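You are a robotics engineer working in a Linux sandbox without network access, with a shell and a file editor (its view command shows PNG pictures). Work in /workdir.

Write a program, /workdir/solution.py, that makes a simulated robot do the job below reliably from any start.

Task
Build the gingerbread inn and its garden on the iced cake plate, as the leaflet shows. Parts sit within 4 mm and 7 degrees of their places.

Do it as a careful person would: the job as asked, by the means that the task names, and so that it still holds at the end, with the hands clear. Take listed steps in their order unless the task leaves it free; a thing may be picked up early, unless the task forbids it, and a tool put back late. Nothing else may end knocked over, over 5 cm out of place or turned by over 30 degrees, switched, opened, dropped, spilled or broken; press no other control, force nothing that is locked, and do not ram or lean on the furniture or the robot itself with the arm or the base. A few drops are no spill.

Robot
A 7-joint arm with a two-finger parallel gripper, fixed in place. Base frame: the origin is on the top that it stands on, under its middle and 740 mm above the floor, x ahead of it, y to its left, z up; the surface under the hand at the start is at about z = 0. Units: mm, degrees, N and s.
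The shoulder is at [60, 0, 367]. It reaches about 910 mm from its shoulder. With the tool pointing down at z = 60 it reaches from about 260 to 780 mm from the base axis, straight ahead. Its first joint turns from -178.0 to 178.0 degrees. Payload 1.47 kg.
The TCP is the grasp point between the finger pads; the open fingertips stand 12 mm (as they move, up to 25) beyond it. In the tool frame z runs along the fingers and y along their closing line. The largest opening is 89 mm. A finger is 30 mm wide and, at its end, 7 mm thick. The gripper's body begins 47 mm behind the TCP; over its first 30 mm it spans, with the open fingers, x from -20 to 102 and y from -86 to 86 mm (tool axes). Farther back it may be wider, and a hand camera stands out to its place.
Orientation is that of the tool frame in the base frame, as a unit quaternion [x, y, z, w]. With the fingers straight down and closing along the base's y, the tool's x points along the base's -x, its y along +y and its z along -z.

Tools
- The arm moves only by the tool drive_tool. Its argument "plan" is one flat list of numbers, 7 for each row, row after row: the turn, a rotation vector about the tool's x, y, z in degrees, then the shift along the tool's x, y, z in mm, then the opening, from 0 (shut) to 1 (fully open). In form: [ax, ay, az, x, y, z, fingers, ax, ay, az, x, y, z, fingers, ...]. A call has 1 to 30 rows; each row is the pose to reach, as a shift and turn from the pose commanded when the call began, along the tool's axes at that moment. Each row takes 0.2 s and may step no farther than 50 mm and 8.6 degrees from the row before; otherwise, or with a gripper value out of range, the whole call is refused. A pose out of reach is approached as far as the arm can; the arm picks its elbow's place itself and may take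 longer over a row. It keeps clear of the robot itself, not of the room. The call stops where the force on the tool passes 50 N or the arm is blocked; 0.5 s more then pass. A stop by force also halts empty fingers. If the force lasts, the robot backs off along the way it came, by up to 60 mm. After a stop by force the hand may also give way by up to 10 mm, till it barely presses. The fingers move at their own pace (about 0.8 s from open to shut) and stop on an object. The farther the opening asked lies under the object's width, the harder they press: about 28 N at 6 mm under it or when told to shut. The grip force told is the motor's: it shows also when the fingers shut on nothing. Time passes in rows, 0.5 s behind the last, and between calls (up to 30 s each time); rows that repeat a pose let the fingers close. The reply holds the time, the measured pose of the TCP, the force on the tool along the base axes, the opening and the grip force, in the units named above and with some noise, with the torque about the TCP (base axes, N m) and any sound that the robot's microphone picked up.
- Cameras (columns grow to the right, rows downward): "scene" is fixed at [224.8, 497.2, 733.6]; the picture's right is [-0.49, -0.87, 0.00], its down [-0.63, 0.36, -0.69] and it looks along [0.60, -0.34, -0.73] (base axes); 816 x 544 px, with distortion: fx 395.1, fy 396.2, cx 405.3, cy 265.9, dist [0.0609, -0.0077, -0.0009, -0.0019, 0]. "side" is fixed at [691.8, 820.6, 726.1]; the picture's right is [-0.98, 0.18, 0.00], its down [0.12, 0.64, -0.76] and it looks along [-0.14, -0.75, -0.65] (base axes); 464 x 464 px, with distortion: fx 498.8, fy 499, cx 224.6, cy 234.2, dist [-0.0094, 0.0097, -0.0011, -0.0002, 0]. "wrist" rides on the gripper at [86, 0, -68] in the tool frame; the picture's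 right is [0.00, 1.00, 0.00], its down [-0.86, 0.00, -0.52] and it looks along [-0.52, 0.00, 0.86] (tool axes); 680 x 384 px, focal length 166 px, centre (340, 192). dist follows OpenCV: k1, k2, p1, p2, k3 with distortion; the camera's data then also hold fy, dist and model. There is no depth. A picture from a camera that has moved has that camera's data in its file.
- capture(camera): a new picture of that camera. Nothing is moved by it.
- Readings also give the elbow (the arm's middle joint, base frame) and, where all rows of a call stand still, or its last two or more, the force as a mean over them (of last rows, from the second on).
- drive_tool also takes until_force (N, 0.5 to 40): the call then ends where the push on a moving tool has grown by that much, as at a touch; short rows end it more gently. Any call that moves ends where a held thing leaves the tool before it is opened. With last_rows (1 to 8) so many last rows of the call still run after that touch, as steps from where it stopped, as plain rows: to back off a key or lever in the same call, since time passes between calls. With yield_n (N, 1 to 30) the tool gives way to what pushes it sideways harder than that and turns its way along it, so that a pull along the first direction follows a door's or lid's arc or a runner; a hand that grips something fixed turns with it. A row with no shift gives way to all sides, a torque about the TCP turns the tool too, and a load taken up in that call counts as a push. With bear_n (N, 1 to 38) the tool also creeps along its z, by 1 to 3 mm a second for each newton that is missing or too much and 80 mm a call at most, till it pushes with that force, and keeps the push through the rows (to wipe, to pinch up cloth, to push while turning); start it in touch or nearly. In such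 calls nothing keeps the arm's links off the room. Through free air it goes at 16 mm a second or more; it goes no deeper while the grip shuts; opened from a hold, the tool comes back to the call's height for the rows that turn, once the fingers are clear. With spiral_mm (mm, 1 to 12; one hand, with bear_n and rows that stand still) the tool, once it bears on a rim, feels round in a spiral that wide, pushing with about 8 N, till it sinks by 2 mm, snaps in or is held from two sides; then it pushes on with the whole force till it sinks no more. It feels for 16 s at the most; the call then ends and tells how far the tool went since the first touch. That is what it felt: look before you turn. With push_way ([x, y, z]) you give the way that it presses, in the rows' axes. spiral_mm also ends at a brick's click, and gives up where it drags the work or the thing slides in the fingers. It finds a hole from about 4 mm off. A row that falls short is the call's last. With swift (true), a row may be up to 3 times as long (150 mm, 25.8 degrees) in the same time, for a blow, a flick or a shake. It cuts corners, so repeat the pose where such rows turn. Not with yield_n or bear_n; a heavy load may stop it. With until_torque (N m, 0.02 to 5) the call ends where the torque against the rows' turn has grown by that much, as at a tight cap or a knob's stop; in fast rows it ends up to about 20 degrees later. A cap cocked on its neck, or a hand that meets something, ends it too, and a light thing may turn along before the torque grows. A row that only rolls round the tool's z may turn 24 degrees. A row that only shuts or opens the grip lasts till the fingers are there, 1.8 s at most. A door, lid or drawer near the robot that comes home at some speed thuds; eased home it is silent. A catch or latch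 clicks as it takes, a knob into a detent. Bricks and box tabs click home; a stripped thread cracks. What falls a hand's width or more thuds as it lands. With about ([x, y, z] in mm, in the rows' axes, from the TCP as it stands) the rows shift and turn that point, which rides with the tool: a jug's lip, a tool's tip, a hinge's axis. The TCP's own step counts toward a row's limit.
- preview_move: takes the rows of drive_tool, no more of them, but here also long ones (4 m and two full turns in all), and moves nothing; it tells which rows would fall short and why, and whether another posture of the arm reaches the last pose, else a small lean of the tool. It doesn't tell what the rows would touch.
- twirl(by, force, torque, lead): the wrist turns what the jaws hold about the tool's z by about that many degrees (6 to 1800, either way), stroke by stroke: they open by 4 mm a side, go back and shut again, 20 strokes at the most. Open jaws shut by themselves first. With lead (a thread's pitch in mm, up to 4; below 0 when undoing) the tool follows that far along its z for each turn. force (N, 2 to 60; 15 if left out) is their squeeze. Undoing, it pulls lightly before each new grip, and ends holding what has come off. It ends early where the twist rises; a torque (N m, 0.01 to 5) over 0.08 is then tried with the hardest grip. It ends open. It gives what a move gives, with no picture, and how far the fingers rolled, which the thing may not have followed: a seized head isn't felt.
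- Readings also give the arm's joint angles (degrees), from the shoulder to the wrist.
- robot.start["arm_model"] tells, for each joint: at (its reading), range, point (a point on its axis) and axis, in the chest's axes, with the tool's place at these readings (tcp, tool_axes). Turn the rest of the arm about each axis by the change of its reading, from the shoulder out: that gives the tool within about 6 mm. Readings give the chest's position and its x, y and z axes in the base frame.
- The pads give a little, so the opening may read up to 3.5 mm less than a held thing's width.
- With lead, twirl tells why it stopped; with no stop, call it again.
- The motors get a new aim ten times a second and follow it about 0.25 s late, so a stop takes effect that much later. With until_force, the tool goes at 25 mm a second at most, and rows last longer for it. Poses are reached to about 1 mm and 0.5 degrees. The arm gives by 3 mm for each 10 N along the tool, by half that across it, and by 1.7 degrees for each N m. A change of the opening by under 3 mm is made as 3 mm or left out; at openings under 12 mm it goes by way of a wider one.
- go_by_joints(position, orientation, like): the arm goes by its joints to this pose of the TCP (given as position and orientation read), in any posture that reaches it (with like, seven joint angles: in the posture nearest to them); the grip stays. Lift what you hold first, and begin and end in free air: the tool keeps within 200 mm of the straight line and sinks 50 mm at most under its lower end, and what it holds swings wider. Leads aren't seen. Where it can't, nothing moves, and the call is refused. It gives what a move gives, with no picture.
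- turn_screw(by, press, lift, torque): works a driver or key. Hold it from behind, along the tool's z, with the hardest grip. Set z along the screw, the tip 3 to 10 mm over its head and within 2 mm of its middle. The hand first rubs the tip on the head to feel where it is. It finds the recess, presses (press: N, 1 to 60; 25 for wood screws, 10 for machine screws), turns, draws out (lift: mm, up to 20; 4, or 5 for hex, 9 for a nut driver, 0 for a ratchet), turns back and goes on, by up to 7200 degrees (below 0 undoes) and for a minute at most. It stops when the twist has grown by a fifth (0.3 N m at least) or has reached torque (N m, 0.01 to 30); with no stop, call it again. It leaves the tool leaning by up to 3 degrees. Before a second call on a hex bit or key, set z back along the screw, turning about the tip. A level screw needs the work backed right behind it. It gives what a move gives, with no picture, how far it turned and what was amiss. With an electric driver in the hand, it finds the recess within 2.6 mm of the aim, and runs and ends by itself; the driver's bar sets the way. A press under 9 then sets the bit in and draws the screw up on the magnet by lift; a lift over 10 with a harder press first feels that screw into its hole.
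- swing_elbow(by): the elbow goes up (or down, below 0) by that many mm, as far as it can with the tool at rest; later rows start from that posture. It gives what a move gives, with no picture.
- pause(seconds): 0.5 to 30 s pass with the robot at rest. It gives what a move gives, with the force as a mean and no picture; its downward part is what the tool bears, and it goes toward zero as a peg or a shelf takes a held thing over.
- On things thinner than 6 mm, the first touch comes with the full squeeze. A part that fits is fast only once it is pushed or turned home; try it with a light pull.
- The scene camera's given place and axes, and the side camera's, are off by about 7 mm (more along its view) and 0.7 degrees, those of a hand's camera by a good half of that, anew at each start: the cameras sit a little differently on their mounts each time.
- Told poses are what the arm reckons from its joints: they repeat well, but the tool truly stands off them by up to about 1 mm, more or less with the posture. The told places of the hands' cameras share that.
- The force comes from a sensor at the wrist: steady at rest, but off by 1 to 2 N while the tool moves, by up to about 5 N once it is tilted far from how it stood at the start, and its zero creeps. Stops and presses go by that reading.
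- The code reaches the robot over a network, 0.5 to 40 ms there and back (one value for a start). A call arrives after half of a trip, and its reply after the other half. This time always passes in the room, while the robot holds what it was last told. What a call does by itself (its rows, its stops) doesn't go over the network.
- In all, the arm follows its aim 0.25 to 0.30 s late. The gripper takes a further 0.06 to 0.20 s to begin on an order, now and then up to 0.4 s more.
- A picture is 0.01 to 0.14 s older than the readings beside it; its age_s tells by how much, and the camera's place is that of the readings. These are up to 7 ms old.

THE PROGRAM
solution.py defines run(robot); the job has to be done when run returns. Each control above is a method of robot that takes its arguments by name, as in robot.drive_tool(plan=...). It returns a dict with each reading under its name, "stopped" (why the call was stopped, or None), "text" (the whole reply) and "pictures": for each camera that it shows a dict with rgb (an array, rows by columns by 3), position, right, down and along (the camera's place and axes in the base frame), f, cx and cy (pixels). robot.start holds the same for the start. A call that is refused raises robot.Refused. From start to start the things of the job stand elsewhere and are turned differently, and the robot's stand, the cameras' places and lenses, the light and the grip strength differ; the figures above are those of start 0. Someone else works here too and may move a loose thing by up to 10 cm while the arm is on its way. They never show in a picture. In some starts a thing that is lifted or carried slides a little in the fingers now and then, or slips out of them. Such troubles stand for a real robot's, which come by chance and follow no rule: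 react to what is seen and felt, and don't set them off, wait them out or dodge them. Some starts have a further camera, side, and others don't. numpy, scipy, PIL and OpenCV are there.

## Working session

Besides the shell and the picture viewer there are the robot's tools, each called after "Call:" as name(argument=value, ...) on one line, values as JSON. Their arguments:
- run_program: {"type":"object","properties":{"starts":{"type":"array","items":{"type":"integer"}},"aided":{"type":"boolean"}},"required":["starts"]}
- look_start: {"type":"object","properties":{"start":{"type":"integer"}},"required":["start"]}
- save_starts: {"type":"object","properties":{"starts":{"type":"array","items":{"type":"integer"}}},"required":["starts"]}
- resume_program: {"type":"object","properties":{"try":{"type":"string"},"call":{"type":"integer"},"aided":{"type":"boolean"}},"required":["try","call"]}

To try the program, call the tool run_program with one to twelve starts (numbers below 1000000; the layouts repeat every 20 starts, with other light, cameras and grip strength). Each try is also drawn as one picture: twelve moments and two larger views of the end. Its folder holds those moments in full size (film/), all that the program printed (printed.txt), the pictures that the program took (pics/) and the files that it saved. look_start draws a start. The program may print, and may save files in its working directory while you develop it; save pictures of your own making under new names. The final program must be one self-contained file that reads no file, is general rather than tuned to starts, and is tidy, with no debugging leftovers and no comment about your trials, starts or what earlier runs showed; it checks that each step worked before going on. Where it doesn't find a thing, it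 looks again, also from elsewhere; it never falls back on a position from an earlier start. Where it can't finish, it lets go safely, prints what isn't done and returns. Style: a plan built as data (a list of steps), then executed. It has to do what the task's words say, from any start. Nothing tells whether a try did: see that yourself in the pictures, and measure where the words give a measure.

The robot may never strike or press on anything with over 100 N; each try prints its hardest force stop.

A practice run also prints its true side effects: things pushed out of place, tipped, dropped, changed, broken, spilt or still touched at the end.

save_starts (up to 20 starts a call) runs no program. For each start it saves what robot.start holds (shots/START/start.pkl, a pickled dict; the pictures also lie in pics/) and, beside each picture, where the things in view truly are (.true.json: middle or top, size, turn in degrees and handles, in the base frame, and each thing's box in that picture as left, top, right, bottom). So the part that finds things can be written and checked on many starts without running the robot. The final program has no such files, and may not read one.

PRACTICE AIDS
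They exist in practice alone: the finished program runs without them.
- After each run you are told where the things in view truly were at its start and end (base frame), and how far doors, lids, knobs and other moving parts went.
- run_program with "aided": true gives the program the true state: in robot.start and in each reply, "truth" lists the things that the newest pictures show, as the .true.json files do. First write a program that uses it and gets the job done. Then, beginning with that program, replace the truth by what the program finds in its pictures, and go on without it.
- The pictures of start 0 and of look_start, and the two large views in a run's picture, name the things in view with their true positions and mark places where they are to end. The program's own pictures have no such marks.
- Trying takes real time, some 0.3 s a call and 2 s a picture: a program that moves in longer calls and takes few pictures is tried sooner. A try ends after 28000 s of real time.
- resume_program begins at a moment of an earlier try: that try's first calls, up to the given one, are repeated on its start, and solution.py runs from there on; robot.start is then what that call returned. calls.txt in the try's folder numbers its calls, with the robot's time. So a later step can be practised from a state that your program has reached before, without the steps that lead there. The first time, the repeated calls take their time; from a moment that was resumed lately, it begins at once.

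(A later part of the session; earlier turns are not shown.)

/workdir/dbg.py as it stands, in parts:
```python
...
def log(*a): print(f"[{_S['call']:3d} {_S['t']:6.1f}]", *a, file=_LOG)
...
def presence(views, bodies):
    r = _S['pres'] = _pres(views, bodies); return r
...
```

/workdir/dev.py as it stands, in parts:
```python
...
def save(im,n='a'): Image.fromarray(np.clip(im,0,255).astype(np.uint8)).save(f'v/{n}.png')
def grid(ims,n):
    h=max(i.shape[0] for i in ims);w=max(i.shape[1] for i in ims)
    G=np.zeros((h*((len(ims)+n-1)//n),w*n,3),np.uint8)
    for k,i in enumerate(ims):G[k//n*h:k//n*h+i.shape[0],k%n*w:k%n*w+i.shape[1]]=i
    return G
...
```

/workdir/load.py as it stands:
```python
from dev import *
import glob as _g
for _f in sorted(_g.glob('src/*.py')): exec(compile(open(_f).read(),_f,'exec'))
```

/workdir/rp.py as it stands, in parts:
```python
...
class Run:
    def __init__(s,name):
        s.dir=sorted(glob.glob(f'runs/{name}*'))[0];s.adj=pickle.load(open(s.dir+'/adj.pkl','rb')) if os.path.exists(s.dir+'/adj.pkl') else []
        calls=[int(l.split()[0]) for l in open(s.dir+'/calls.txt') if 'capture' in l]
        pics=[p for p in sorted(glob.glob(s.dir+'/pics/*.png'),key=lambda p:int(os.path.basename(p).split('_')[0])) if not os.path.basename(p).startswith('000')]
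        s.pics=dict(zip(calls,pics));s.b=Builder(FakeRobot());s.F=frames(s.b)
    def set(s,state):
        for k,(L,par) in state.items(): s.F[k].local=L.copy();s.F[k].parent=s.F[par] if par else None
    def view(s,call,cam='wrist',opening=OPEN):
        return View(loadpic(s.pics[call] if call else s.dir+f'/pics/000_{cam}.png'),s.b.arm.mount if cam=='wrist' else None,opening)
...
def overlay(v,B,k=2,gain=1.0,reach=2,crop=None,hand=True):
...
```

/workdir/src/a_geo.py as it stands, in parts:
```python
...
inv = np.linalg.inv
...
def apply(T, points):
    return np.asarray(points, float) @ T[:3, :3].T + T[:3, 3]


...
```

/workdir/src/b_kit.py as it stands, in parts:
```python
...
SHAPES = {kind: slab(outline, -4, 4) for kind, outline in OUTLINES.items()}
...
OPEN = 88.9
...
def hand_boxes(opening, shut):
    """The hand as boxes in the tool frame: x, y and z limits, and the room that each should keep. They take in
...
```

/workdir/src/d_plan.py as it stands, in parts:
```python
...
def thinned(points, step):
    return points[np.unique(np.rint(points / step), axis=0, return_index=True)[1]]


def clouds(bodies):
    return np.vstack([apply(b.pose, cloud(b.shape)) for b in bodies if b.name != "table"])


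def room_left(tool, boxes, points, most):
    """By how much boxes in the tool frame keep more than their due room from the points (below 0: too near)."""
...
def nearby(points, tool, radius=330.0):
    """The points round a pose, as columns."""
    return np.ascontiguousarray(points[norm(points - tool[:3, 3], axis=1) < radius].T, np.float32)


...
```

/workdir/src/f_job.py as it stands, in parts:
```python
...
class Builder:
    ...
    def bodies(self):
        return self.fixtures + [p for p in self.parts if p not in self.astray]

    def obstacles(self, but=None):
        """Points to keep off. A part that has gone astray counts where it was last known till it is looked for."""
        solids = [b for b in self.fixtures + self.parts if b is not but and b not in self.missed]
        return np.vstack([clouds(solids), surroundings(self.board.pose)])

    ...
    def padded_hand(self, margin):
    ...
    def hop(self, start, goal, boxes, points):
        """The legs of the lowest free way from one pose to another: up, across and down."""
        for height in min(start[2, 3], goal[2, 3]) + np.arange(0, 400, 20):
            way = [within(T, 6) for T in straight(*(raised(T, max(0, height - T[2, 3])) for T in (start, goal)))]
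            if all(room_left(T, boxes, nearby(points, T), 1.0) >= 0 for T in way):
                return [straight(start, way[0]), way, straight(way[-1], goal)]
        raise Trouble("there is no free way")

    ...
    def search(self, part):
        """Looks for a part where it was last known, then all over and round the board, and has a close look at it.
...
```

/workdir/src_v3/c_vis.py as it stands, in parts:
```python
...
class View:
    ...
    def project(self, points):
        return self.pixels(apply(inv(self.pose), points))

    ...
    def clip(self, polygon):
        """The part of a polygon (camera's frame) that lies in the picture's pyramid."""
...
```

```bash
cd /workdir && sed -i 's/Builder(FakeRobot())/Builder(FakeRobot(),[])/' rp.py; show(){ awk -v a=$2 -v b=$3 '{s=substr($0,2,4)+0; if (s>=a && s<=b) print}' runs/022_start$1/log.txt | grep -v '  fit\|SHARES\|SITS.* $\|truth-model' | cut -c1-200; }; show 0 366 404 | tail -22; echo; show 7 752 786; echo; show 6 283 312
```

```text
[381  856.5]     drive n30  at [-136.6 -160.5   86. ] F [-0.5  0.2  0.3] w 50.0 g 0.1 J [  4  63  -2  62  16  50 113]  
[382  857.7]     drive n3  at [-138.3 -159.4   87.3] F [-0.5  0.5  0.3] w 50.0 g 0.1 J [  3  62  -2  63  16  49 113]  
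[384  859.3]     drive n4  at [-138.2 -159.5   67.4] F [-0.5  0.2 -0.1] w 32.0 g 0.0 J [  3  65  -2  62  16  48 113]  
[385  861.2]     drive n7 {'until_force': 5} at [-137.9 -159.4   45.5] F [-0.2  0.6 -0.1] w 32.0 g 0.0 J [  3  68  -2  60  16  47 112]  
[386  863.5]     drive n3  at [-138.  -159.4   45.5] F [-0.2  0.5  0.1] w 14.4 g 25.7 J [  3  68  -2  60  16  47 112] stopped in row 3: the held thing left the tool; the commanded pose is  
[387  865.2]     drive n6  at [-138.5 -159.7   81.1] F [-0.4  0.5  0.1] w 15.2 g 0.0 J [  4  63  -3  62  16  49 113]  
[387  865.2] !! TROUBLE in pick the yellow gumdrop has left the fingers
[387  865.2] doubt yellow gumdrop#16
[387  865.2] search yellow gumdrop#16
[388  867.4]     drive n8  at [-138.1 -159.5  130.5] F [-0.4  0.5  0.1] w 15.2 g 0.2 J [  4  58  -3  64  16  53 114]  
[389  871.1]     drive n11  at [-126.6 -159.6  184.6] F [-0.4  0.5  0. ] w 88.8 g 0.1 J [  8  60  -6  50   6  71 106]  
[391  876.2]     drive n22  at [-126.9 -159.8  185.2] F [-0.4  0.6 -0.1] w 88.8 g 0.0 J [ 1 60  9 49 -8 71 11]  
[393  881.3]     drive n22  at [-127.1 -160.6  184.6] F [-0.4  0.4 -0.1] w 88.8 g 0.2 J [ -5  62  23  48 -21  73 -84]  
[394  881.3] recognise yellow gumdrop#16 
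[395  887.1]     drive n10  at [-127.6 -161.8   79.6] F [-0.6  0.6 -0.1] w 88.8 g 0.0 J [ -4  71  21  48 -22  64 -81]  
[397  892.2]     drive n22  at [-127.6 -162.2   80.1] F [-0.1  0.5  0.3] w 88.8 g 0.0 J [ 2 69  7 49 -8 62 13]  
[399  897.3]     drive n22  at [-127.6 -162.2   80. ] F [-0.4  0.2  0.1] w 88.8 g 0.0 J [  9  70  -9  48  10  62 107]  
[400  897.3] recognise yellow gumdrop#16 
[400  897.3] FOUND yellow gumdrop#16 [-134.3 -169.2   24.4] up [0.0, 0.0, 1.0]
[400  897.3] review
[401  903.6]     drive n13  at [  0.6 -70.1 199.7] F [-0.7  0.3  0.2] w 88.8 g 0.1 J [ 18  25  -9 106   5  49 106]  
[403  908.7]     drive n22  at [ -0.1 -70.4 199.5] F [-0.6  0.4  0. ] w 88.8 g 0.0 J [  3  25   7 106  -4  49  12]  

[752 1731.7]     drive n3  at [234.8 -64.   53.7] F [ 0.4  0.2 -0.4] w 7.6 g 22.3 J [ 12  63   3  66  -3  51 -32]  
[753 1733.5]     drive n6  at [234.6 -63.5  88.6] F [ 0.   0.1 -0.8] w 7.6 g 22.5 J [ 12  59   3  68  -3  54 -32]  
[753 1733.5] put fence@[-95.  -95.5] c4 w8.0 tool[ 0.  -0.   0.  -0.   0.  38.6] lean 0->0 to [  -0.2   -0.1 -179.8  -95.2  -96.3   29.8]
[754 1737.9]     drive n19  at [-95.3 -94.9 103.6] F [ 0.4  0.3 -0.2] w 7.6 g 22.2 J [-13  23   0 129   0  28 -60]  
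[756 1739.8]     drive n6 {'until_force': 4} at [-95.  -95.8  82. ] F [ 0.4 -0.1 -0.4] w 7.6 g 22.5 J [-13  26   0 129   0  25 -60]  
[758 1741.1]     drive n3  at [-95.3 -95.3  80.8] F [ 0.3  0.1 -0.3] w 7.6 g 22.3 J [-13  26   0 129   0  25 -60]  
[759 1743.2]     drive n8 {'until_force': 4.0} at [-95.1 -95.6  69. ] F [0.2 0.3 0.4] w 7.6 g 22.6 J [-13  28   0 128   0  23 -60]  
[759 1743.2] SEAT fence 0 0.4 [-0.1 -0.1]
[760 1744.5]     drive n3  at [-95.1 -95.6  68.9] F [ 0.2  0.3 -0.6] w 14.9 g 0.0 J [-13  28   0 128   0  23 -60]  
[761 1746.9]     drive n9  at [-94.8 -95.3 123.2] F [ 0.1  0.1 -0.6] w 15.1 g 0.1 J [-13  20   0 129   0  31 -60]  
[762 1746.9] pick fence#11 c4 w8.0 tool[ 0.  -0.   0.  -0.   0.  38.6] lean 0->0 to [  0.1  -0.2 179.9  94.9 -95.6  29.4]
[763 1751.9]     drive n21  at [235.5  -9.7  99.2] F [ 0.4  0.2 -0.4] w 50.0 g 0.0 J [ 13  52   7  79  -7  50 -25]  
[765 1753.5]     drive n4  at [234.3 -10.3  81. ] F [ 0.4  0.1 -0.2] w 21.9 g 0.1 J [ 13  54   7  79  -8  48 -25]  
[766 1755.6]     drive n8 {'until_force': 5} at [234.6 -10.9  53.1] F [ 0.7 -0.2 -0.5] w 21.9 g 0.1 J [ 14  57   6  78  -8  46 -25]  
[767 1757.3]     drive n3  at [234.6 -10.9  53.1] F [ 0.9  0.  -0.7] w 7.6 g 21.7 J [ 14  57   6  78  -8  46 -25]  
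[768 1759.1]     drive n6  at [234.9  -9.9  87.6] F [ 0.4  0.1 -0.7] w 7.6 g 22.3 J [ 13  53   7  78  -7  49 -26]  
[768 1759.1] put fence@[ 95.  -95.5] c4 w8.0 tool[ 0.  -0.   0.  -0.   0.  38.6] lean 0->0 to [  0.1  -0.2 179.9  94.9 -95.6  29.4]
[768 1759.1] INJECT fence#11 9
[769 1762.2]     drive n12  at [ 94.3 -95.8 119.1] F [ 0.1 -0.1 -0.6] w 11.9 g 0.1 J [ -2  38   6  99  -5  43 -40]  heard: thud
[770 1763.3]     drive n2  at [ 95.2 -95.3 119.1] F [ 0.6  0.1 -0.4] w 4.1 g 0.1 J [ -2  38   6  99  -5  43 -40]  
[770 1763.3] !! TROUBLE in put the fence has left the fingers
[770 1763.3] doubt fence#11
[770 1763.3] search fence#11
[771 1765.5]     drive n8  at [ 95.3 -95.6 168.8] F [ 0.5 -0.1 -0.7] w 4.1 g 0.0 J [ -2  33   7  98  -5  49 -41]  
[772 1770.1]     drive n15  at [ 95.  -95.3 186.1] F [ 0.4  0.5 -0.3] w 88.3 g 0.1 J [-11  32  17  98 -12  52 -92]  
[774 1775.1]     drive n22  at [ 95.6 -94.8 185.6] F [ 0.6  0.1 -0.4] w 88.3 g 0.0 J [ 5 31  0 98  0 51  0]  
[776 1780.2]     drive n22  at [ 95.8 -95.2 185.3] F [ 0.2  0.1 -0.3] w 88.3 g 0.0 J [ 22  33 -21  98  14  52  92]  
[777 1780.2] recognise fence#11 
[778 1785.7]     drive n9  at [ 95.5 -95.5 121.6] F [ 0.6  0.1 -0.2] w 88.3 g 0.1 J [ 19  39 -17  99  15  44  80]  
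[780 1790.7]     drive n22  at [ 96.  -95.3 121.4] F [ 0.4  0.1 -0.4] w 88.3 g 0.0 J [ 2 38  3 99 -3 43 -9]  
[782 1795.8]     drive n22  at [ 95.7 -95.5 111. ] F [ 0.3  0.4 -0.5] w 88.3 g 0.0 J [-16  42  23  99 -22  44 -97]  
[783 1795.8] recognise fence#11 
[783 1795.8] FOUND fence#11 [ 95.5 -95.6  48.5] up [0.0, 0.0, 1.0]
[783 1795.8] review
[784 1802.1]     drive n11  at [  0.6 -70.1 199.9] F [ 0.6  0.1 -0.3] w 88.3 g 0.1 J [-26  18  26 119 -10  46 -95]  
[786 1807.1]     drive n22  at [  0.2 -70.1 199.8] F [ 0.9  0.4 -0.7] w 88.3 g 0.0 J [-12  16  11 119  -4  45   0]  

[283  607.6]     drive n30  at [-210.2 -186.9  369.7] F [ 0.4 -0.3  0.7] w 88.8 g 0.1 J [-18  -3 -18 116  16  61 -77]  
[284  614.2]     drive n30  at [-300.7 -171.2  183.6] F [ 0.5 -0.4  0.3] w 88.8 g 0.1 J [-16  11 -25 131   7  39  95]  
[284  614.2] DETOUR 3 direct 4 best 1 0.2s
[286  619.2]     drive n22  at [-300.5 -171.1  183.9] F [ 0.4 -0.2  0.3] w 88.8 g 0.0 J [-26  10 -15 130   4  40  -2]  
[288  624.3]     drive n22  at [-299.2 -171.   184.1] F [ 0.3 -0.1  0.3] w 88.8 g 0.1 J [ -35   10   -5  131    1   40 -100]  
[289  624.3] recognise orange gumdrop#17 
[290  634.1]     drive n18  at [ -0.5  49.4 186.1] F [ 0.4 -0.3  0.5] w 88.8 g 0.1 J [  -9    7   17  135   -3   39 -106]  
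[292  639.1]     drive n22  at [ -0.   48.9 195.3] F [ 0.2 -0.1  0.2] w 88.8 g 0.0 J [ -2   5  11 135  -2  40  -8]  
[294  644.2]     drive n22  at [ -0.   49.4 186.3] F [ 0.4 -0.3  0.3] w 88.8 g 0.0 J [  4   7   4 135  -1  38  92]  
[295  644.2] recognise orange gumdrop#17 
[296  654.1]     drive n17  at [-300.6   49.2  185.9] F [ 0.4 -0.3  0.4] w 88.8 g 0.0 J [-27 -34  -7 173  -6  41 110]  
[298  659.2]     drive n22  at [-299.5   48.8  185.7] F [ 0.1 -0.3  0.1] w 88.8 g 0.1 J [-10 -36 -28 172 -24  44  23]  
[300  666.0]     drive n30  at [-334.3 -120.   290.9] F [ 0.  -0.3  0.5] w 88.8 g 0.0 J [-15  -5 -10 134 -42  68  12]  
[301  670.0]     drive n17  at [-300.7   48.5  184.8] F [ 0.4 -0.3  0.4] w 88.8 g 0.0 J [ -7 -38 -33 172 -28  45 -74]  
[301  670.0] DETOUR 5 direct 6 best 3 0.2s
[302  670.0] recognise orange gumdrop#17 
[303  676.7]     drive n17  at [ -92.8 -180.1   78. ] F [ 0.2 -0.6  0.2] w 88.8 g 0.1 J [   6   39  -26  111   28   36 -108]  
[305  683.5]     drive n30  at [-62.5 -15.  356. ] F [ 0.4 -1.   0.6] w 88.8 g 0.1 J [  2 -12 -35 144  75  70  28]  
[306  689.2]     drive n26  at [ -92.3 -180.5   78.5] F [ 0.7 -0.2  0.5] w 88.8 g 0.1 J [ 11  41 -31 110  34  38 -12]  
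[306  689.2] DETOUR 5 direct 5 best 2 0.2s
[308  696.1]     drive n30  at [-195.2 -209.5  245.9] F [ 0.2 -0.3  0.4] w 88.8 g 0.1 J [  0  12 -33 120  21  45 -28]  
[309  700.9]     drive n21  at [ -92.6 -180.8   79.8] F [ 0.4 -0.2  0.3] w 88.8 g 0.1 J [ 20  45 -40 110  44  42  82]  
[309  700.9] DETOUR 6 direct 6 best 4 0.3s
[310  700.9] recognise orange gumdrop#17 
[310  700.9] FOUND orange gumdrop#17 [ -91.8 -182.1   24.4] up [-0.0, -0.0, 1.0]
[310  700.9] review
[311  714.0]     drive n30  at [-188.7 -138.   320.7] F [0.3 0.1 0.2] w 88.8 g 0.1 J [ 17 -16 -44 134  -7  44 -25]  
[312  718.9]     drive n22  at [ -0.1 -70.6 199.6] F [ 0.4 -0.3  0.4] w 88.8 g 0.0 J [ 26  19 -30 118  13  46 101]  
[312  718.9] DETOUR 4 direct 6 best 2 0.2s
```

```bash
cd /workdir && cat > rg.py <<'EOF'
from rp import *
import re
for n,hi in ((0,406),(7,789),(6,317),(4,367),(3,488)):
    R=Run(f'022_start{n}');lo=next(int(l[1:5].split()[0]) for l in open(R.dir+'/log.txt') if 'SITS ridge' in l)
    a=max((a for a in R.adj if a['views'][0][0]<hi-8),key=lambda a:a['views'][0][0]);R.set(a['before']);rg=R.F['ridge#15'];out=[]
    B=[b for b in R.b.bodies() if b.parent is not R.b.arm.hand]
    for c in R.pics:
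        if max(lo,hi-90)<=c<=hi:
            s=presence([R.view(c)],B).get(rg)
            if s is not None: out.append(f'{c}:{s:.1f}')
    print(n,lo,' '.join(out));print([l[1:5] for l in open(R.dir+'/log.txt') if 'heard' in l])
EOF
python3 rg.py
```

```text
0 128 343:0.4 355:1.0 357:0.8 359:0.7 361:0.9 363:0.9 365:0.9 390:0.7 394:0.7 402:0.0 404:0.1 406:0.0
['843 ']
7 317 722:0.6 724:0.9 726:0.6 728:0.7 730:0.7 732:0.5 773:0.6 775:1.0 777:0.9 779:0.9 785:0.0 787:0.0 789:0.0
['371 ', '769 ']
6 150 232:0.4 246:0.5 258:0.8 260:0.8 262:0.8 264:0.9 266:0.9 268:0.8 291:0.0 293:0.3 295:0.0 313:0.2 315:0.1 317:0.2
[' 22 ', '269 ']
4 178 278:0.8 280:0.9 282:0.9 284:1.0 286:0.8 288:0.7 290:0.8 292:1.0 294:0.9 296:1.0 299:0.8 302:0.7 304:0.8 306:1.0 308:0.9 334:0.6 336:0.9 338:1.0 340:0.9 342:1.0 344:0.8 363:0.0 365:0.0 367:0.1
[' 65 ', '185 ']
3 127 404:0.8 418:0.9 420:0.8 422:0.7 424:0.9 426:0.8 428:0.9 444:0.2 473:0.3 484:0.1 486:0.2 488:0.2
[]
```

```bash
cd /workdir && python3 - <<'EOF'
from rp import *
ims=[]
for n,cs in ((0,(394,400,402)),(7,(779,783,785)),(6,(268,291,295))):
    R=Run(f'022_start{n}');ims+=[cv2.resize(R.view(c).rgb.astype(np.uint8),(560,316)) for c in cs]
save(grid(ims,3))
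EOF
awk '{s=substr($0,2,4)+0; if (s>=344 && s<=363) print}' runs/022_start4/log.txt | grep -v '  fit\|SHARES\|SITS.* $\|truth-model' | cut -c1-150;  awk '{s=substr($0,2,4)+0; if (s>=428 && s<=444) print}' runs/022_start3/log.txt | grep -v '  fit\|SHARES\|SITS.* $\|truth-model' | cut -c1-150
```

```text
[344  826.3] pick orange gumdrop#17 c3 w18.0 tool[ 0.  -0.   0.  -0.   0.  31.2] lean 0->0 to [  0.1  -0.  119.9  84.7 -56.8  29.9]
[345  832.1]     drive n17  at [ -79.1 -169.5   84. ] F [-0.   0.1 -0.4] w 50.1 g 0.0 J [-60  35   0 112   0  33  51]  
[347  833.7]     drive n4  at [ -82.7 -172.6   65.1] F [ 0.1  0.  -0.4] w 32.0 g 0.1 J [-61  38   0 112   0  31  51]  
[348  835.7]     drive n7 {'until_force': 5} at [ -82.3 -173.4   51. ] F [-0.5  0.8  1.7] w 32.0 g 0.1 J [-60  40   0 111   1  29  51] stopped in row 
[348  835.7] !! TROUBLE in pick the fingers met something
[348  835.7] doubt orange gumdrop#17
[348  835.7] search orange gumdrop#17
[349  837.4]     drive n6  at [ -83.3 -172.8   79.7] F [ 0.1 -0.2 -0.2] w 32.0 g 0.0 J [-60  36  -1 112   1  32  51]  
[350  841.1]     drive n15  at [ -82.9 -172.   185.1] F [-0.1 -0.2 -0.4] w 88.8 g 0.0 J [-49  23 -13 112   7  45  98]  
[352  846.2]     drive n22  at [ -83.  -172.5  184.7] F [ 0.  -0.1 -0.3] w 88.8 g 0.1 J [-64  23   3 111  -2  46   4]  
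[354  851.3]     drive n22  at [ -82.6 -172.6  185.1] F [ 0.2  0.  -0.3] w 88.8 g 0.1 J [-79  24  20 111 -11  46 -89]  
[355  851.3] recognise orange gumdrop#17 
[356  857.0]     drive n10  at [ -84.6 -174.6   80. ] F [-0.2 -0.1  0.1] w 88.8 g 0.2 J [-76  37  15 111 -17  34 -80]  
[358  862.1]     drive n22  at [ -84.9 -175.1   80.1] F [ 0.2  0.  -0.2] w 88.8 g 0.0 J [-56  36  -5 112   6  33   4]  
[360  867.3]     drive n22  at [ -85.1 -174.8   80. ] F [ 0.1  0.  -0.4] w 88.8 g 0.1 J [-38  39 -25 111  27  36  90]  
[361  867.3] recognise orange gumdrop#17 
[361  867.3] FOUND orange gumdrop#17 [ -85.5 -174.8   24.5] up [-0.0, -0.0, 1.0]
[361  867.3] review
[362  873.6]     drive n13  at [ -0.4 -70.  199.5] F [ 0.2 -0.1 -0.8] w 88.8 g 0.0 J [-20  21 -29 116  14  47 100]  
[428 1044.3] stand_up purple gumdrop#19
[428 1044.3] pick purple gumdrop#19 c139 w18.0 tool[-125.     2.7  127.   -21.8    1.     3.2] lean 12->18 to [-120.   -18.4  120.6 -192.4  -15.5   23
[429 1073.9]     drive n30  at [  25.9 -110.3  365.2] F [-0.   0.2 -0.7] w 27.3 g 0.1 J [-45  13 -14  95   3  73  58]  
[430 1079.1]     drive n23  at [-197.6   29.4   79.7] F [ 0.1  0.1 -0.4] w 27.3 g 0.2 J [-61  11 -16 167  -6 -10 109]  
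[430 1079.1] DETOUR 2 direct 55 best 1 0.2s
[432 1080.7]     drive n4  at [-197.3   25.7   61.1] F [ 0.2  0.2 -0.5] w 27.3 g 0.1 J [-65  17 -13 165  -8 -14 111]  
[433 1082.4]     drive n6 {'until_force': 5} at [-197.2   21.7   43.7] F [-0.   0.3 -0.5] w 27.3 g 0.1 J [-68  23 -11 163  -9 -18 112]  
[434 1083.8]     drive n3  at [-197.2   21.7   43.7] F [-0.1  0.3 -0.4] w 17.3 g 4.1 J [-68  23 -11 163  -9 -18 112]  
[435 1085.6]     drive n6  at [-197.7   29.6   78.6] F [-0.   0.4 -0.4] w 17.3 g 3.9 J [-62  12 -16 167  -6 -10 109]  
[435 1085.6] set_down c139 w18.0 tool[-125.     2.7  127.   -21.8    1.     3.2] lean 12->18 to [-120.   -18.4  120.6 -192.4  -15.5   23. ]
[436 1088.6]     drive n12  at [-194.7  -23.3   85.9] F [-0.3  0.3 -0.2] w 17.3 g 3.4 J [-79  22  -2 133   6  43  93]  
[437 1095.2]     drive n30 {'until_force': 2.0} at [-195.5  -22.6   55.7] F [-0.1 -0.  -0.2] w 17.3 g 3.8 J [-79  27  -2 132   7  38  92]  
[438 1098.4]     drive n13 {'until_force': 2.0} at [-195.5  -22.9   44.6] F [-0.3 -0.1 -0.5] w 17.3 g 4.1 J [-79  29  -2 132   7  37  92]  
[438 1098.4] SEAT purple gumdrop 0 0.6 [-0.1 -0. ]
[439 1099.7]     drive n3  at [-195.3  -22.8   44.6] F [-0.1  0.2 -0.2] w 24.8 g 0.0 J [-79  29  -2 132   8  37  92]  
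[440 1101.9]     drive n8  at [-196.5  -38.3   91.8] F [-0.4 -0.  -0.5] w 24.8 g 0.0 J [-78  23  -3 130   7  45  92]  
[440 1101.9] doubt purple gumdrop#19
[440 1101.9] search purple gumdrop#19
[441 1105.1]     drive n10  at [-203.2  -16.8  184.7] F [-0.1 -0.1 -0.5] w 88.3 g 0.1 J [-74  -5  -6 149  -1  36 106]  
[443 1110.2]     drive n22  at [-203.2  -17.1  185.2] F [-0.1  0.2 -0.5] w 88.3 g 0.0 J [-67  -5 -14 149  -2  36   7]  
```

View /workdir/v/a.png

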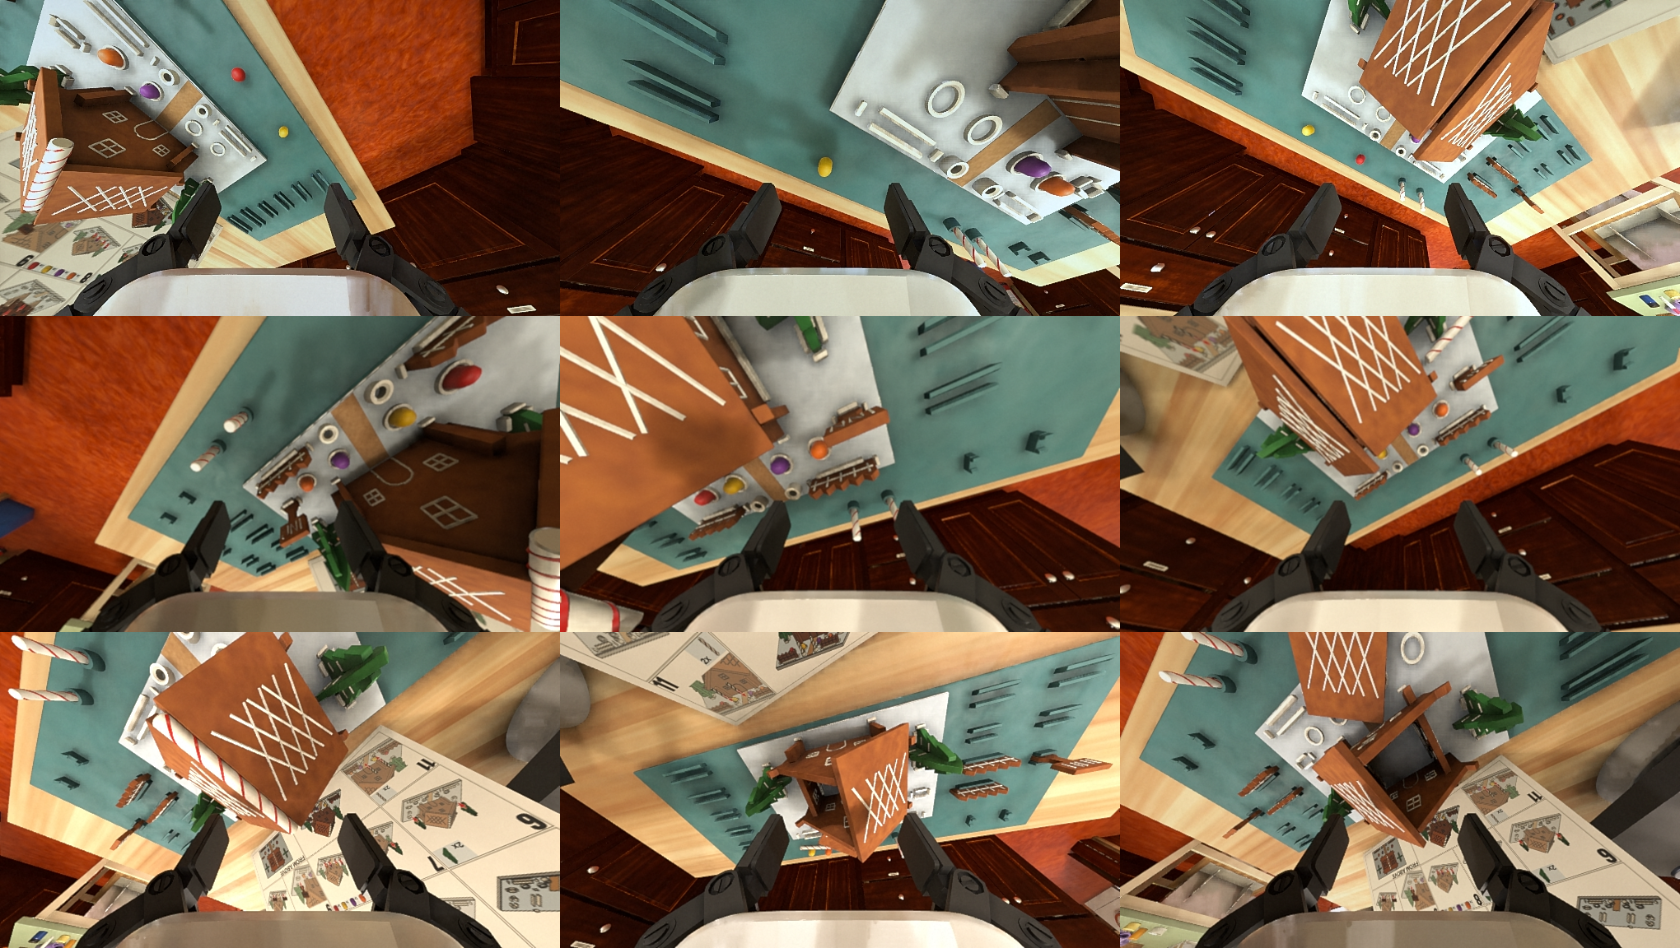

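```bash
cd /workdir && sed -n '401p' runs/022_start0/calls.txt | cut -c1-300; ls runs/022_start0 runs/022_start0/film; awk '{s=substr($0,2,4)+0; if (s>=262 && s<=271) print}' runs/022_start6/log.txt | grep -v '  fit\|SHARES\|SITS.* $\|truth-model' | cut -c1-160; cat > hp.py <<'EOF'
from rp import *
for n,c0,c1 in ((0,400,402),(0,396,398),(0,398,400),(7,783,785),(7,781,783),(7,779,781),(4,361,363)):
    R=Run(f'022_start{n}');a=max((a for a in R.adj if a['views'][0][0]<c0),key=lambda a:a['views'][0][0]);R.set(a['before']);b=R.b;rg=R.F['ridge#15']
    A,B=R.view(c0).carrier.local,R.view(c1).carrier.local;b.arm.width=b.arm.opening=OPEN
    legs=b.hop(A,B,b.padded_hand(12),thinned(b.obstacles(),7.));P=clouds([rg]);bx=hand_boxes(OPEN,OPEN);bx[:,6]=0
    print(n,c0,[apply(inv(b.plate.pose),l[-1][:3,3]).round().tolist() for l in legs],[round(room_left(T,bx,nearby(P,T),99.)) for T in sum(legs,[])])
EOF
python3 hp.py
```

```text
401 903.6 s drive_tool
runs/022_start0:
adj.pkl
calls.txt
end.pkl
film
film.png
log.txt
pics
printed.txt
solution.py

runs/022_start0/film:
00_0s.png
01_73s.png
02_132s.png
03_215s.png
04_346s.png
05_530s.png
06_828s.png
07_1036s.png
08_1286s.png
09_1601s.png
10_1986s.png
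11_2383s.png
[262  536.8] SITS gable 3 share 1.00 hits 4/4 off 0.8 0.5 NO!
[263  545.0]     drive n12  at [ -0.4  79.5 171.1] F [ 0.3 -0.5  0.3] w 88.8 g 0.1 J [  2   6  10 139  -2  35 -95]  
[265  550.1]     drive n22  at [  0.3  80.  190.8] F [ 0.5 -0.4  0.4] w 88.8 g 0.0 J [  6   4   7 138  -1  38   4]  
[267  555.2]     drive n22  at [ -0.1  79.5 180.6] F [ 0.4 -0.2  0.3] w 88.8 g 0.1 J [ 10   5   2 138   0  37 103]  
[268  555.2] pick orange gumdrop#17 c3 w18.0 tool[ 0.  -0.   0.  -0.   0.  31.2] lean 0->0 to [ -0.2   0.4 120.   85.  -57.5  30.2]
[269  561.0]     drive n17  at [ -85.5 -163.7   83.1] F [ 0.4 -0.5  0.7] w 49.6 g 0.0 J [-13  34  -4 115   4  32  30]  heard: thud
[270  561.0] doubt orange gumdrop#17
[270  561.0] !! TROUBLE in pick a part isn't where it was
[270  561.0] doubt orange gumdrop#17
[270  561.0] search orange gumdrop#17
[271  565.4]     drive n18  at [ -85.5 -164.1  183.9] F [ 0.2 -0.3  0.4] w 88.8 g 0.1 J [  3  23 -22 114  11  45 101]  
0 400 [[-128.0, -162.0, 80.0], [0.0, -70.0, 200.0], [0.0, -70.0, 200.0]] [99, 99, 99, 85, 71, 57, 47, 41, 42, 36, 26, 26, 36, 36, 36]
0 396 [[-127.0, -161.0, 80.0], [-127.0, -162.0, 80.0], [-127.0, -162.0, 80.0]] [98, 98, 98, 97, 97, 99, 99, 99, 99, 99, 99, 99, 99, 99, 99, 99, 99, 99, 99, 99]
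0 398 [[-127.0, -162.0, 80.0], [-128.0, -162.0, 80.0], [-128.0, -162.0, 80.0]] [99, 99, 99, 99, 99, 99, 99, 99, 99, 99, 99, 99, 99, 98, 99, 98, 98, 99, 99, 99]
7 783 [[96.0, -95.0, 111.0], [1.0, -70.0, 201.0], [1.0, -70.0, 201.0]] [30, 30, 30, 22, 24, 25, 21, 16, 22, 36, 36, 36]
7 781 [[96.0, -95.0, 121.0], [96.0, -95.0, 111.0], [96.0, -95.0, 111.0]] [72, 72, 72, 71, 70, 70, 68, 62, 58, 55, 47, 38, 31, 27, 27, 27, 27, 30, 30, 30]
7 779 [[96.0, -96.0, 121.0], [96.0, -95.0, 121.0], [96.0, -95.0, 121.0]] [28, 28, 28, 28, 27, 31, 38, 47, 57, 59, 63, 68, 71, 70, 71, 72, 73, 72, 72, 72]
4 361 [[-85.0, -175.0, 80.0], [-1.0, -70.0, 199.0], [-1.0, -70.0, 199.0]] [99, 99, 99, 90, 79, 71, 67, 62, 53, 41, 29, 22, 25, 25, 25]
```

```bash
cd /workdir && python3 - <<'EOF'
from rp import *
ims=[]
for n,cs in ((0,(396,398,404)),(7,(781,783,785)),(4,(355,357,363)),(3,(431,442,444))):
    R=Run(f'022_start{n}');a=max((a for a in R.adj if a['views'][0][0]<cs[0]),key=lambda a:a['views'][0][0]);R.set(a['before'])
    ims+=[cv2.resize(overlay(R.view(c),[b for b in R.b.parts if b.parent is R.b.plate],k=1,hand=False),(640,361)) for c in cs]
save(grid(ims,3))
EOF
grep -h 'FOUND ridge\|MISSED ridge' runs/022_start*/log.txt | awk '!s[$4$5$6$7]++' | head
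```

```text
[457 1078.7] MISSED ridge#15 [ -0.1  36.5 158.3] up [0.01, 0.0, 1.0]
[548 1463.3] MISSED ridge#15 [135.8  51.9  37.8] up [-0.03, -0.0, 1.0]
[1053 2953.8] MISSED ridge#15 [61.8 53.7 33.3] up [-0.08, -0.02, 1.0]
[1097 3081.4] FOUND ridge#15 [-6.5 90.2 29.5] up [0.0, -0.0, 1.0]
[386  933.1] FOUND ridge#15 [ -92.3 -151.5   19.5] up [0.0, -0.01, 1.0]
[491 1285.2] FOUND ridge#15 [ 284.7 -154.6   29.5] up [-0.0, -0.0, 1.0]
[347  812.1] FOUND ridge#15 [-105.2 -165.8   19.7] up [-0.0, -0.01, 1.0]
[404  979.4] FOUND ridge#15 [-335.8  -36.    19.1] up [-0.0, -0.0, 1.0]
[428 1051.1] FOUND ridge#15 [ 284.6 -154.    29.5] up [0.0, -0.0, 1.0]
[440 1084.3] FOUND ridge#15 [ 284.3 -154.    29.5] up [0.0, 0.0, 1.0]
```

View /workdir/v/a.png

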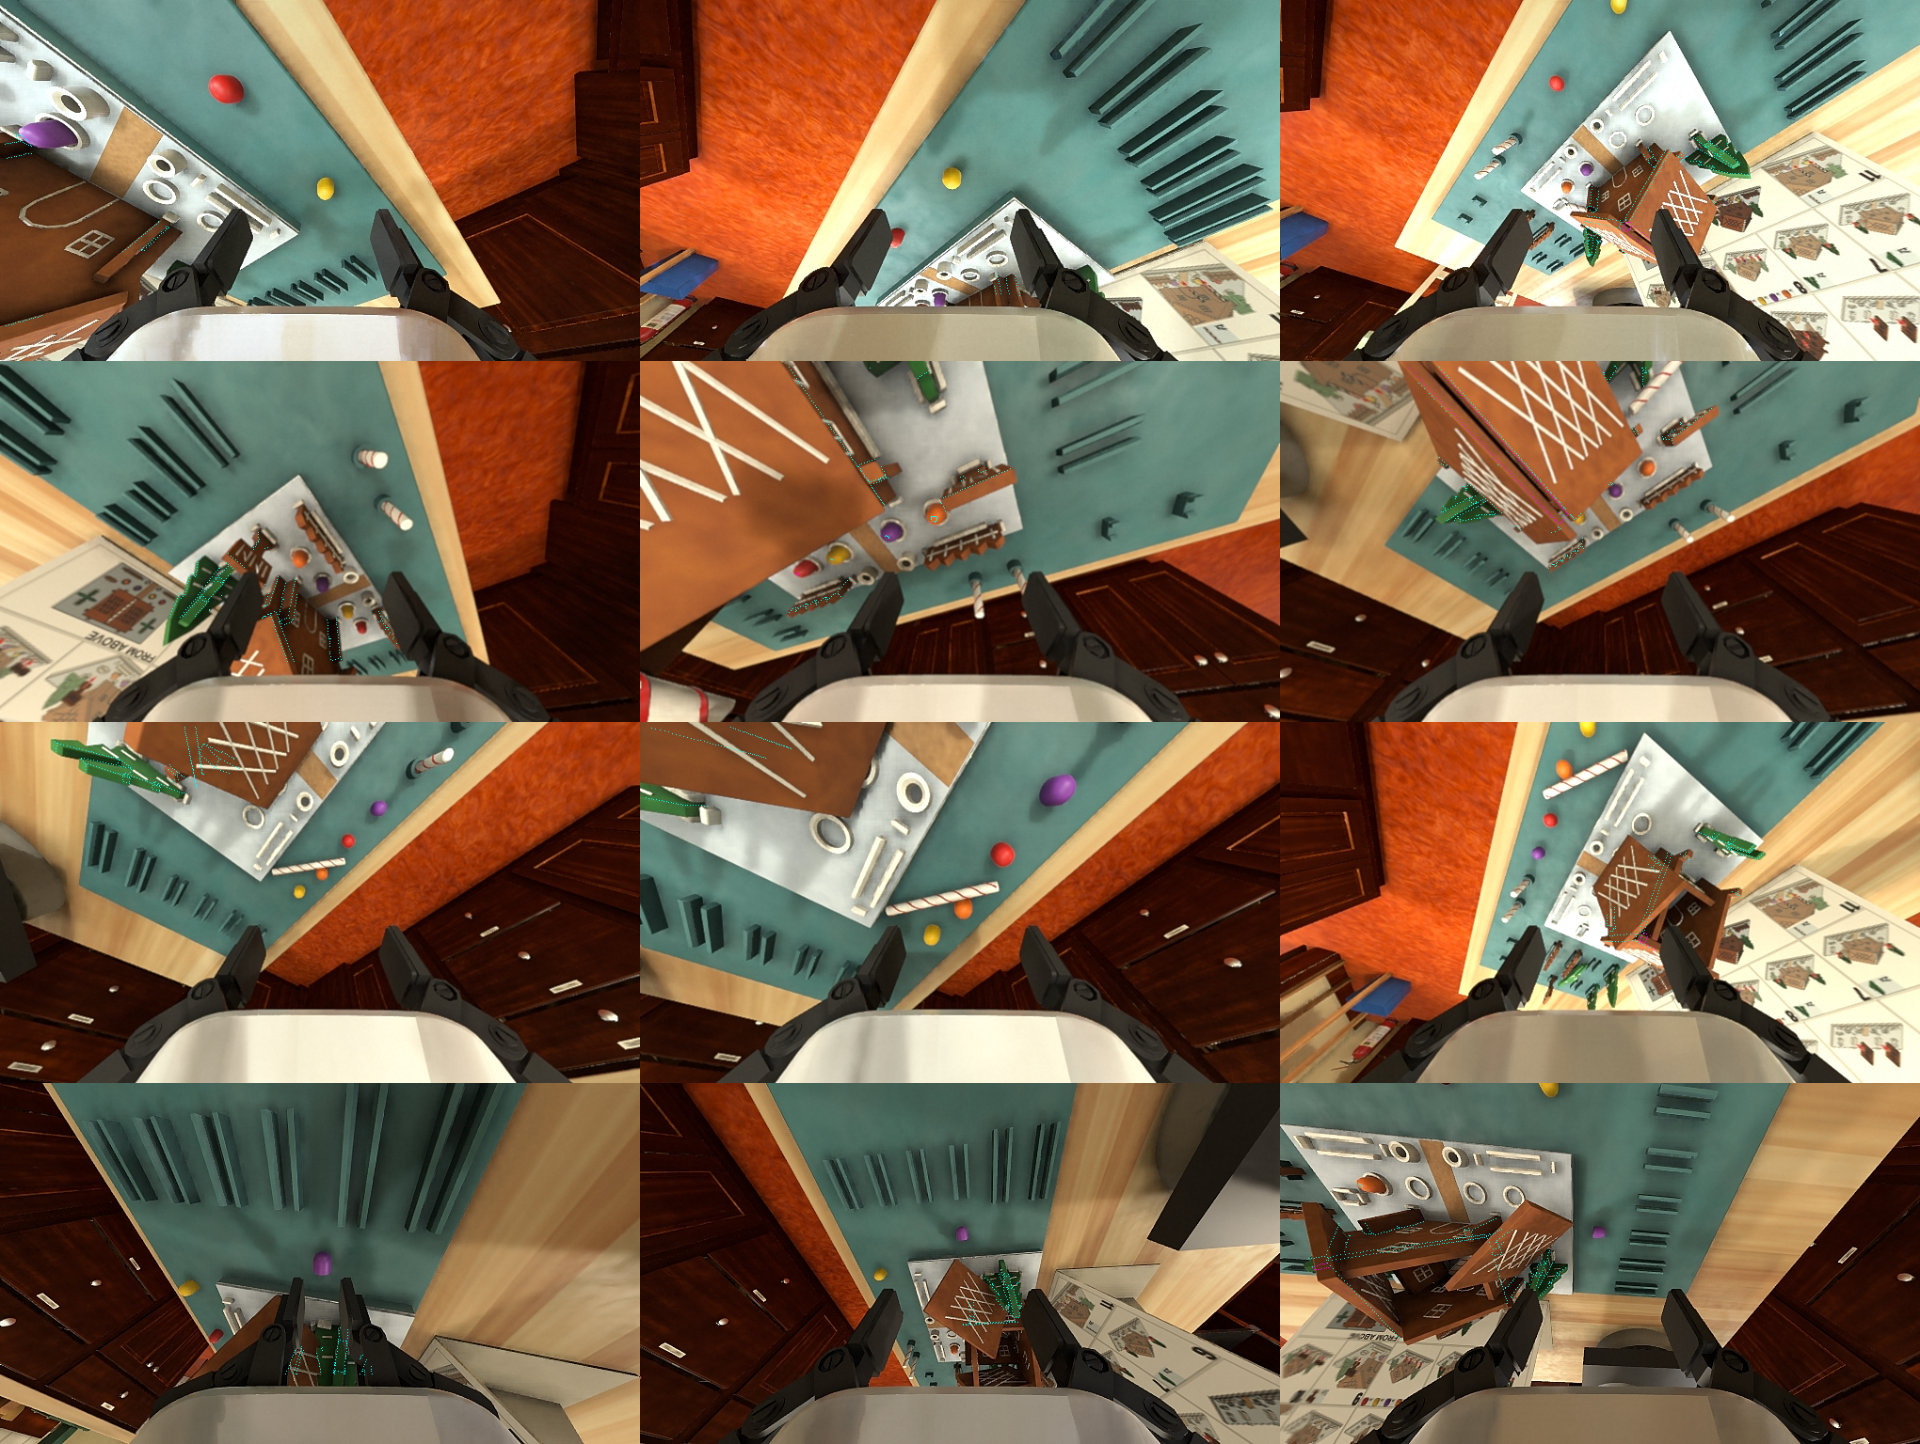

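```bash
cd /workdir && python3 - <<'EOF'
from rp import *
ims=[]
for n,cs in ((0,(359,394)),(7,(722,777))):
    R=Run(f'022_start{n}');a=max((a for a in R.adj if a['views'][0][0]<cs[0]),key=lambda a:a['views'][0][0]);R.set(a['before'])
    for c in cs:
        v=R.view(c);im=v.rgb.astype(np.uint8).copy()
        for u in v.project(apply(R.F['ridge#15'].pose,SHAPES['ridge'].points)): cv2.circle(im,tuple(int(x) for x in np.clip(u,-99,999)),1,(0,0,255),-1)
        ims.append(cv2.resize(im,(480,271)))
save(grid(ims,2))
EOF
cat > ev.py <<'EOF'
import re,sys,glob
for d in sorted(glob.glob(f'runs/{sys.argv[1]}*')):
    out=[];su=False
    for l in open(d+'/log.txt'):
        if l[0]!='[':out.append(l);continue
        c=l[1:].split()[0];t=l.split('] ',1)[1].strip();e=None
        if t.startswith('INJECT'): e=f'\n {c} INJ '+t[7:]
        elif t.startswith('FOUND'):
            m=re.match(r'FOUND (.*)#\d+ \[(.*?)\] up \[(.*)\]',t);e='F:'+m[1][:3]+str([round(float(x)) for x in m[2].split()]).replace(' ','')+'u'+','.join(f'{float(x):.1f}'.replace('0.','.').replace('-.0','0').replace('1.0','1').replace('.0','0') for x in m[3].split(','))
        elif t.startswith('MISSED'): e='MISS:'+t[7:10]
        elif t.startswith('!!'): e='!'+t.split(' ',4)[4].replace('the ','')[-22:]
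        elif t.startswith('GIVEUP'): e=t
        elif t.startswith('pick') and su: m=re.search(r' (c\d+) (w\d+).*lean (\S+)',t);e=f'R{c}({m[1]}{m[2]} {m[3]})'
        su=t.startswith('stand_up')
        if e and e not in out[-2:]: out.append(e)
    print(d[5:],' '.join(out))
EOF
python3 ev.py 022
```

```text
022_start0 
 133 INJ split fir#6 3 !t fir has left fingers F:spl[222,48,52]u0,-.2,1 R161(c15w8 27->25) F:spl[225,41,52]u0,0,1 
 238 INJ pointed fir#8 6 !d fir has left fingers F:poi[218,93,60]u0,0,1 !lose on purple gumdrop F:pur[54,-188,24]u0,0,1 !mdrop has left fingers F:yel[-134,-169,24]u0,0,1 !dge has left its place MISS:rid GIVEUP ridge 
 759 INJ fence#10 2 !fence has left fingers F:fen[236,-62,32]u0,0,1 
 842 INJ stick#14 7 !stick has left fingers F:sti[97,-139,44]u0,0,1
022_start1 
 66 INJ gable#5 4 !gable has left fingers F:gab[-273,105,76]u0,-.2,1 R88(c13w8 34->32) !fingers met something F:gab[-273,105,76]u0,-.2,1 R114(c14w8 34->33) !fingers met something F:gab[-273,105,76]u0,-.2,1 R140(c13w8 28->26) !fingers met something F:gab[-273,105,76]u0,-.2,1 R165(c15w8 26->24) !fingers met something GIVEUP gable F:gab[-273,105,76]u0,-.2,1 
 203 INJ split fir#6 9 !t fir has left fingers F:spl[98,50,68]u0,0,1 R225(c12w8 1->1) F:spl[-280,-166,52]u0,0,1 
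 349 INJ orange gumdrop#17 2 !mdrop has left fingers F:ora[-81,-167,24]u0,0,1 
 395 INJ purple gumdrop#19 0 !mdrop has left fingers F:pur[35,-57,40]u0,0,1 !art isn't where it was F:yel[-54,-186,24]u0,0,1 
 493 INJ fence#10 9 !fence has left fingers F:fen[14,-65,48]u.3,-.9,.2 R522(c157w36 22->54) F:fen[-233,-140,54]u-1,0,0 R546(c19w8 45->45) F:fen[335,-24,32]u0,0,1
022_start2 
 66 INJ gable#5 0 !gable has left fingers F:gab[-280,93,76]u0,0,1 
 311 INJ sign#12 5 !sign has left fingers F:sig[261,-30,44]u0,0,1
022_start3 
 154 INJ split fir#7 5 !t fir has left fingers F:spl[325,43,52]u0,0,1 
 236 INJ pointed fir#9 10 !d fir has left fingers F:poi[193,44,38]u-.9,0,-.5 GIVEUP pointed fir 
 343 INJ purple gumdrop#19 12 !mdrop has left fingers F:pur[70,-153,22]u-.8,-.6,-.1 R372(c155w18 10->16) F:pur[-203,18,23]u-.5,-.9,0 F:pur[-204,18,22]u-1,.2,0 R428(c139w18 12->18) F:pur[-201,-15,23]u-.9,-.5,0 R453(c139w18 10->9) !art isn't where it was F:yel[-134,-170,24]u0,0,1 F:pur[-202,-16,22]u-.8,-.6,-.2 !dge has left its place MISS:rid !oof has left its place F:roo[-100,-2,77]u0,-.3,.9 F:roo[47,26,120]u.2,.8,.6 R603(c19w8 50->30) F:roo[-279,-63,62]u0,0,1 R627(c18w8 23->13) F:roo[-280,-167,62]u0,0,1 R651(c2w8 0->50) R669(c161w18 42->38) F:pur[319,-189,22]u-.9,-.5,0 R694(c152w18 45->45) F:pur[-53,-173,22]u-1,-.1,-.1 R720(c151w18 16->20) F:pur[-202,-10,24]u-.8,.5,-.2 R745(c136w18 17->3) F:pur[-208,-82,22]u-.9,.5,-.1 R789(c136w18 11->10) F:pur[-218,-57,22]u-.6,.8,-.1 R814(c136w18 12->6) F:pur[-170,-188,23]u-.9,.4,0 R838(c90w18 27->64) F:pur[-80,-168,24]u0,0,1 MISS:rid !fir has left its place F:spl[112,47,67]u0,-.3,1 R960(c40w49 17->1) F:spl[326,43,52]u0,0,1 MISS:rid F:rid[-6,90,30]u0,0,1 GIVEUP ridge 
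 1193 INJ red gumdrop#18 6 !mdrop has left fingers F:red[-56,-89,46]u-.4,.7,.6 R1220(c64w18 19->66) F:red[-24,-169,24]u0,0,1 
 1294 INJ fence#11 5 !fence has left fingers F:fen[235,-10,32]u0,0,1
022_start4 
 64 INJ gable#5 6 !gable has left fingers F:gab[-188,33,37]u.1,1,0 R87(c148w15 32->57) F:gab[-200,-161,76]u0,0,1 
 184 INJ split fir#6 10 !t fir has left fingers F:spl[265,11,31]u.6,.8,-.2 R205(c6w8 18->18) 
 216 INJ split fir#7 3 !t fir has left fingers F:spl[326,41,52]u0,0,1 R243(c6w8 18->18) GIVEUP split fir 
 314 INJ orange gumdrop#17 3 !mdrop has left fingers F:ora[-80,-169,24]u0,0,1 !fingers met something F:ora[-86,-175,24]u0,0,1 !dge has left its place F:rid[-92,-152,20]u0,0,1 !oof has left its place F:roo[-17,-46,96]u-1,.3,0 R416(c17w8 46->46) !a move was cut short GIVEUP roof GIVEUP gumdrop !a move was cut short F:roo[-281,-9,62]u0,0,1 R467(c43w10 42->42) F:rid[285,-155,30]u0,0,1 !art isn't where it was F:fen[236,-13,32]u0,-.2,1 R582(c21w8 18->13) F:fen[-280,-166,32]u0,0,1 
 613 INJ fence#10 2 !fence has left fingers F:fen[233,-63,32]u0,0,1
022_start5 
 36 INJ wall#1 6 !wall has left fingers F:wal[-223,-87,43]u0,-.3,.9 R57(c21w8 46->43) F:wal[-278,-114,44]u0,0,1 !art isn't where it was F:roo[-279,-54,62]u0,-.2,1 R196(c12w8 31->29) F:roo[-281,-62,62]u0,0,1 
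 390 INJ red gumdrop#18 11 !mdrop has left fingers F:red[-56,-75,38]u-1,-.1,.1 GIVEUP gumdrop 
 544 INJ stick#14 3 !stick has left fingers F:sti[140,-169,44]u0,0,1
022_start6 
 21 INJ wall#0 7 !wall has left fingers F:wal[-181,-107,44]u0,0,1 
 239 INJ orange gumdrop#17 1 !mdrop has left fingers F:ora[-86,-163,24]u0,0,1 !art isn't where it was F:ora[-92,-182,24]u0,0,1 !dge has left its place F:rid[-105,-166,20]u0,0,1 !oof has left its place F:roo[-16,-92,48]u.1,-1,.1 R377(c140w10 8->8) F:rid[-336,-36,19]u0,0,1 R404(c43w10 28->28) F:rid[285,-154,30]u0,0,1 F:rid[284,-154,30]u0,0,1 GIVEUP roof R479(c40w18 5->5) 
 485 INJ purple gumdrop#19 6 !mdrop has left fingers F:pur[30,-160,24]u0,0,1 R507(c40w18 6->6) F:pur[31,-169,24]u0,0,1 R549(c40w18 22->22) F:pur[29,-160,24]u0,0,1 R592(c40w18 4->4) F:pur[31,-170,24]u0,0,1 R633(c40w18 15->15) F:pur[29,-160,24]u0,0,1 GIVEUP gumdrop R675(c39w18 27->27) 
 683 INJ yellow gumdrop#16 0 !mdrop has left fingers F:yel[-135,-171,24]u0,0,1 R705(c39w18 15->15) F:yel[-136,-174,24]u0,0,1 R751(c40w18 31->31) F:yel[-135,-170,24]u0,0,1 F:yel[-136,-171,24]u0,0,1 R792(c40w18 38->38) F:yel[-136,-173,24]u0,0,1 R835(c40w18 15->15) F:yel[-135,-171,24]u0,0,1 GIVEUP gumdrop R878(c51w18 3->3) !art isn't where it was F:red[-23,-176,24]u0,0,1 !fence didn't go home F:fen[234,-63,32]u0,0,1 F:fen[234,-64,32]u0,0,1 !fence didn't go home GIVEUP fence F:fen[234,-63,32]u0,0,1 
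 1068 INJ fence#11 4 !fence has left fingers F:fen[236,-11,32]u0,0,1 !stick didn't go home F:sti[85,-170,44]u0,0,1 GIVEUP stick F:sti[84,-169,44]u0,0,1 !stick didn't go home F:sti[85,-170,44]u0,0,1 GIVEUP stick F:sti[84,-170,44]u0,0,1
022_start7 !roof didn't go home F:roo[-281,-62,62]u0,0,1 F:roo[-280,-62,62]u0,0,1 !roof has left fingers F:roo[-280,-71,62]u0,.2,1 R243(c11w8 16->12) F:roo[-278,-63,62]u0,0,1 
 370 INJ pointed fir#8 4 !d fir has left fingers F:poi[160,84,49]u1,.2,.1 R393(c17w8 0->0) R417(c55w8 35->51) !art isn't where it was F:poi[160,86,49]u-1,-.1,.1 R443(c42w8 31->54) F:poi[-280,-166,60]u0,0,1 
 527 INJ orange gumdrop#17 6 !mdrop has left fingers F:ora[-50,-151,24]u0,0,1 
 590 INJ yellow gumdrop#16 8 !mdrop has left fingers F:yel[-84,-172,23]u-.7,.7,-.1 R611(c164w18 21->22) F:yel[-103,-180,23]u-.4,-.9,-.1 R636(c91w18 52->42) F:yel[-136,-170,24]u0,0,1 
 705 INJ sign#12 0 !sign has left fingers F:sig[335,-25,44]u0,0,1 
 768 INJ fence#11 9 !fence has left fingers F:fen[96,-96,48]u0,0,1 !dge has left its place F:rid[150,13,38]u.2,0,1 R820(c44w10 35->21) F:rid[285,-154,30]u0,0,1
```

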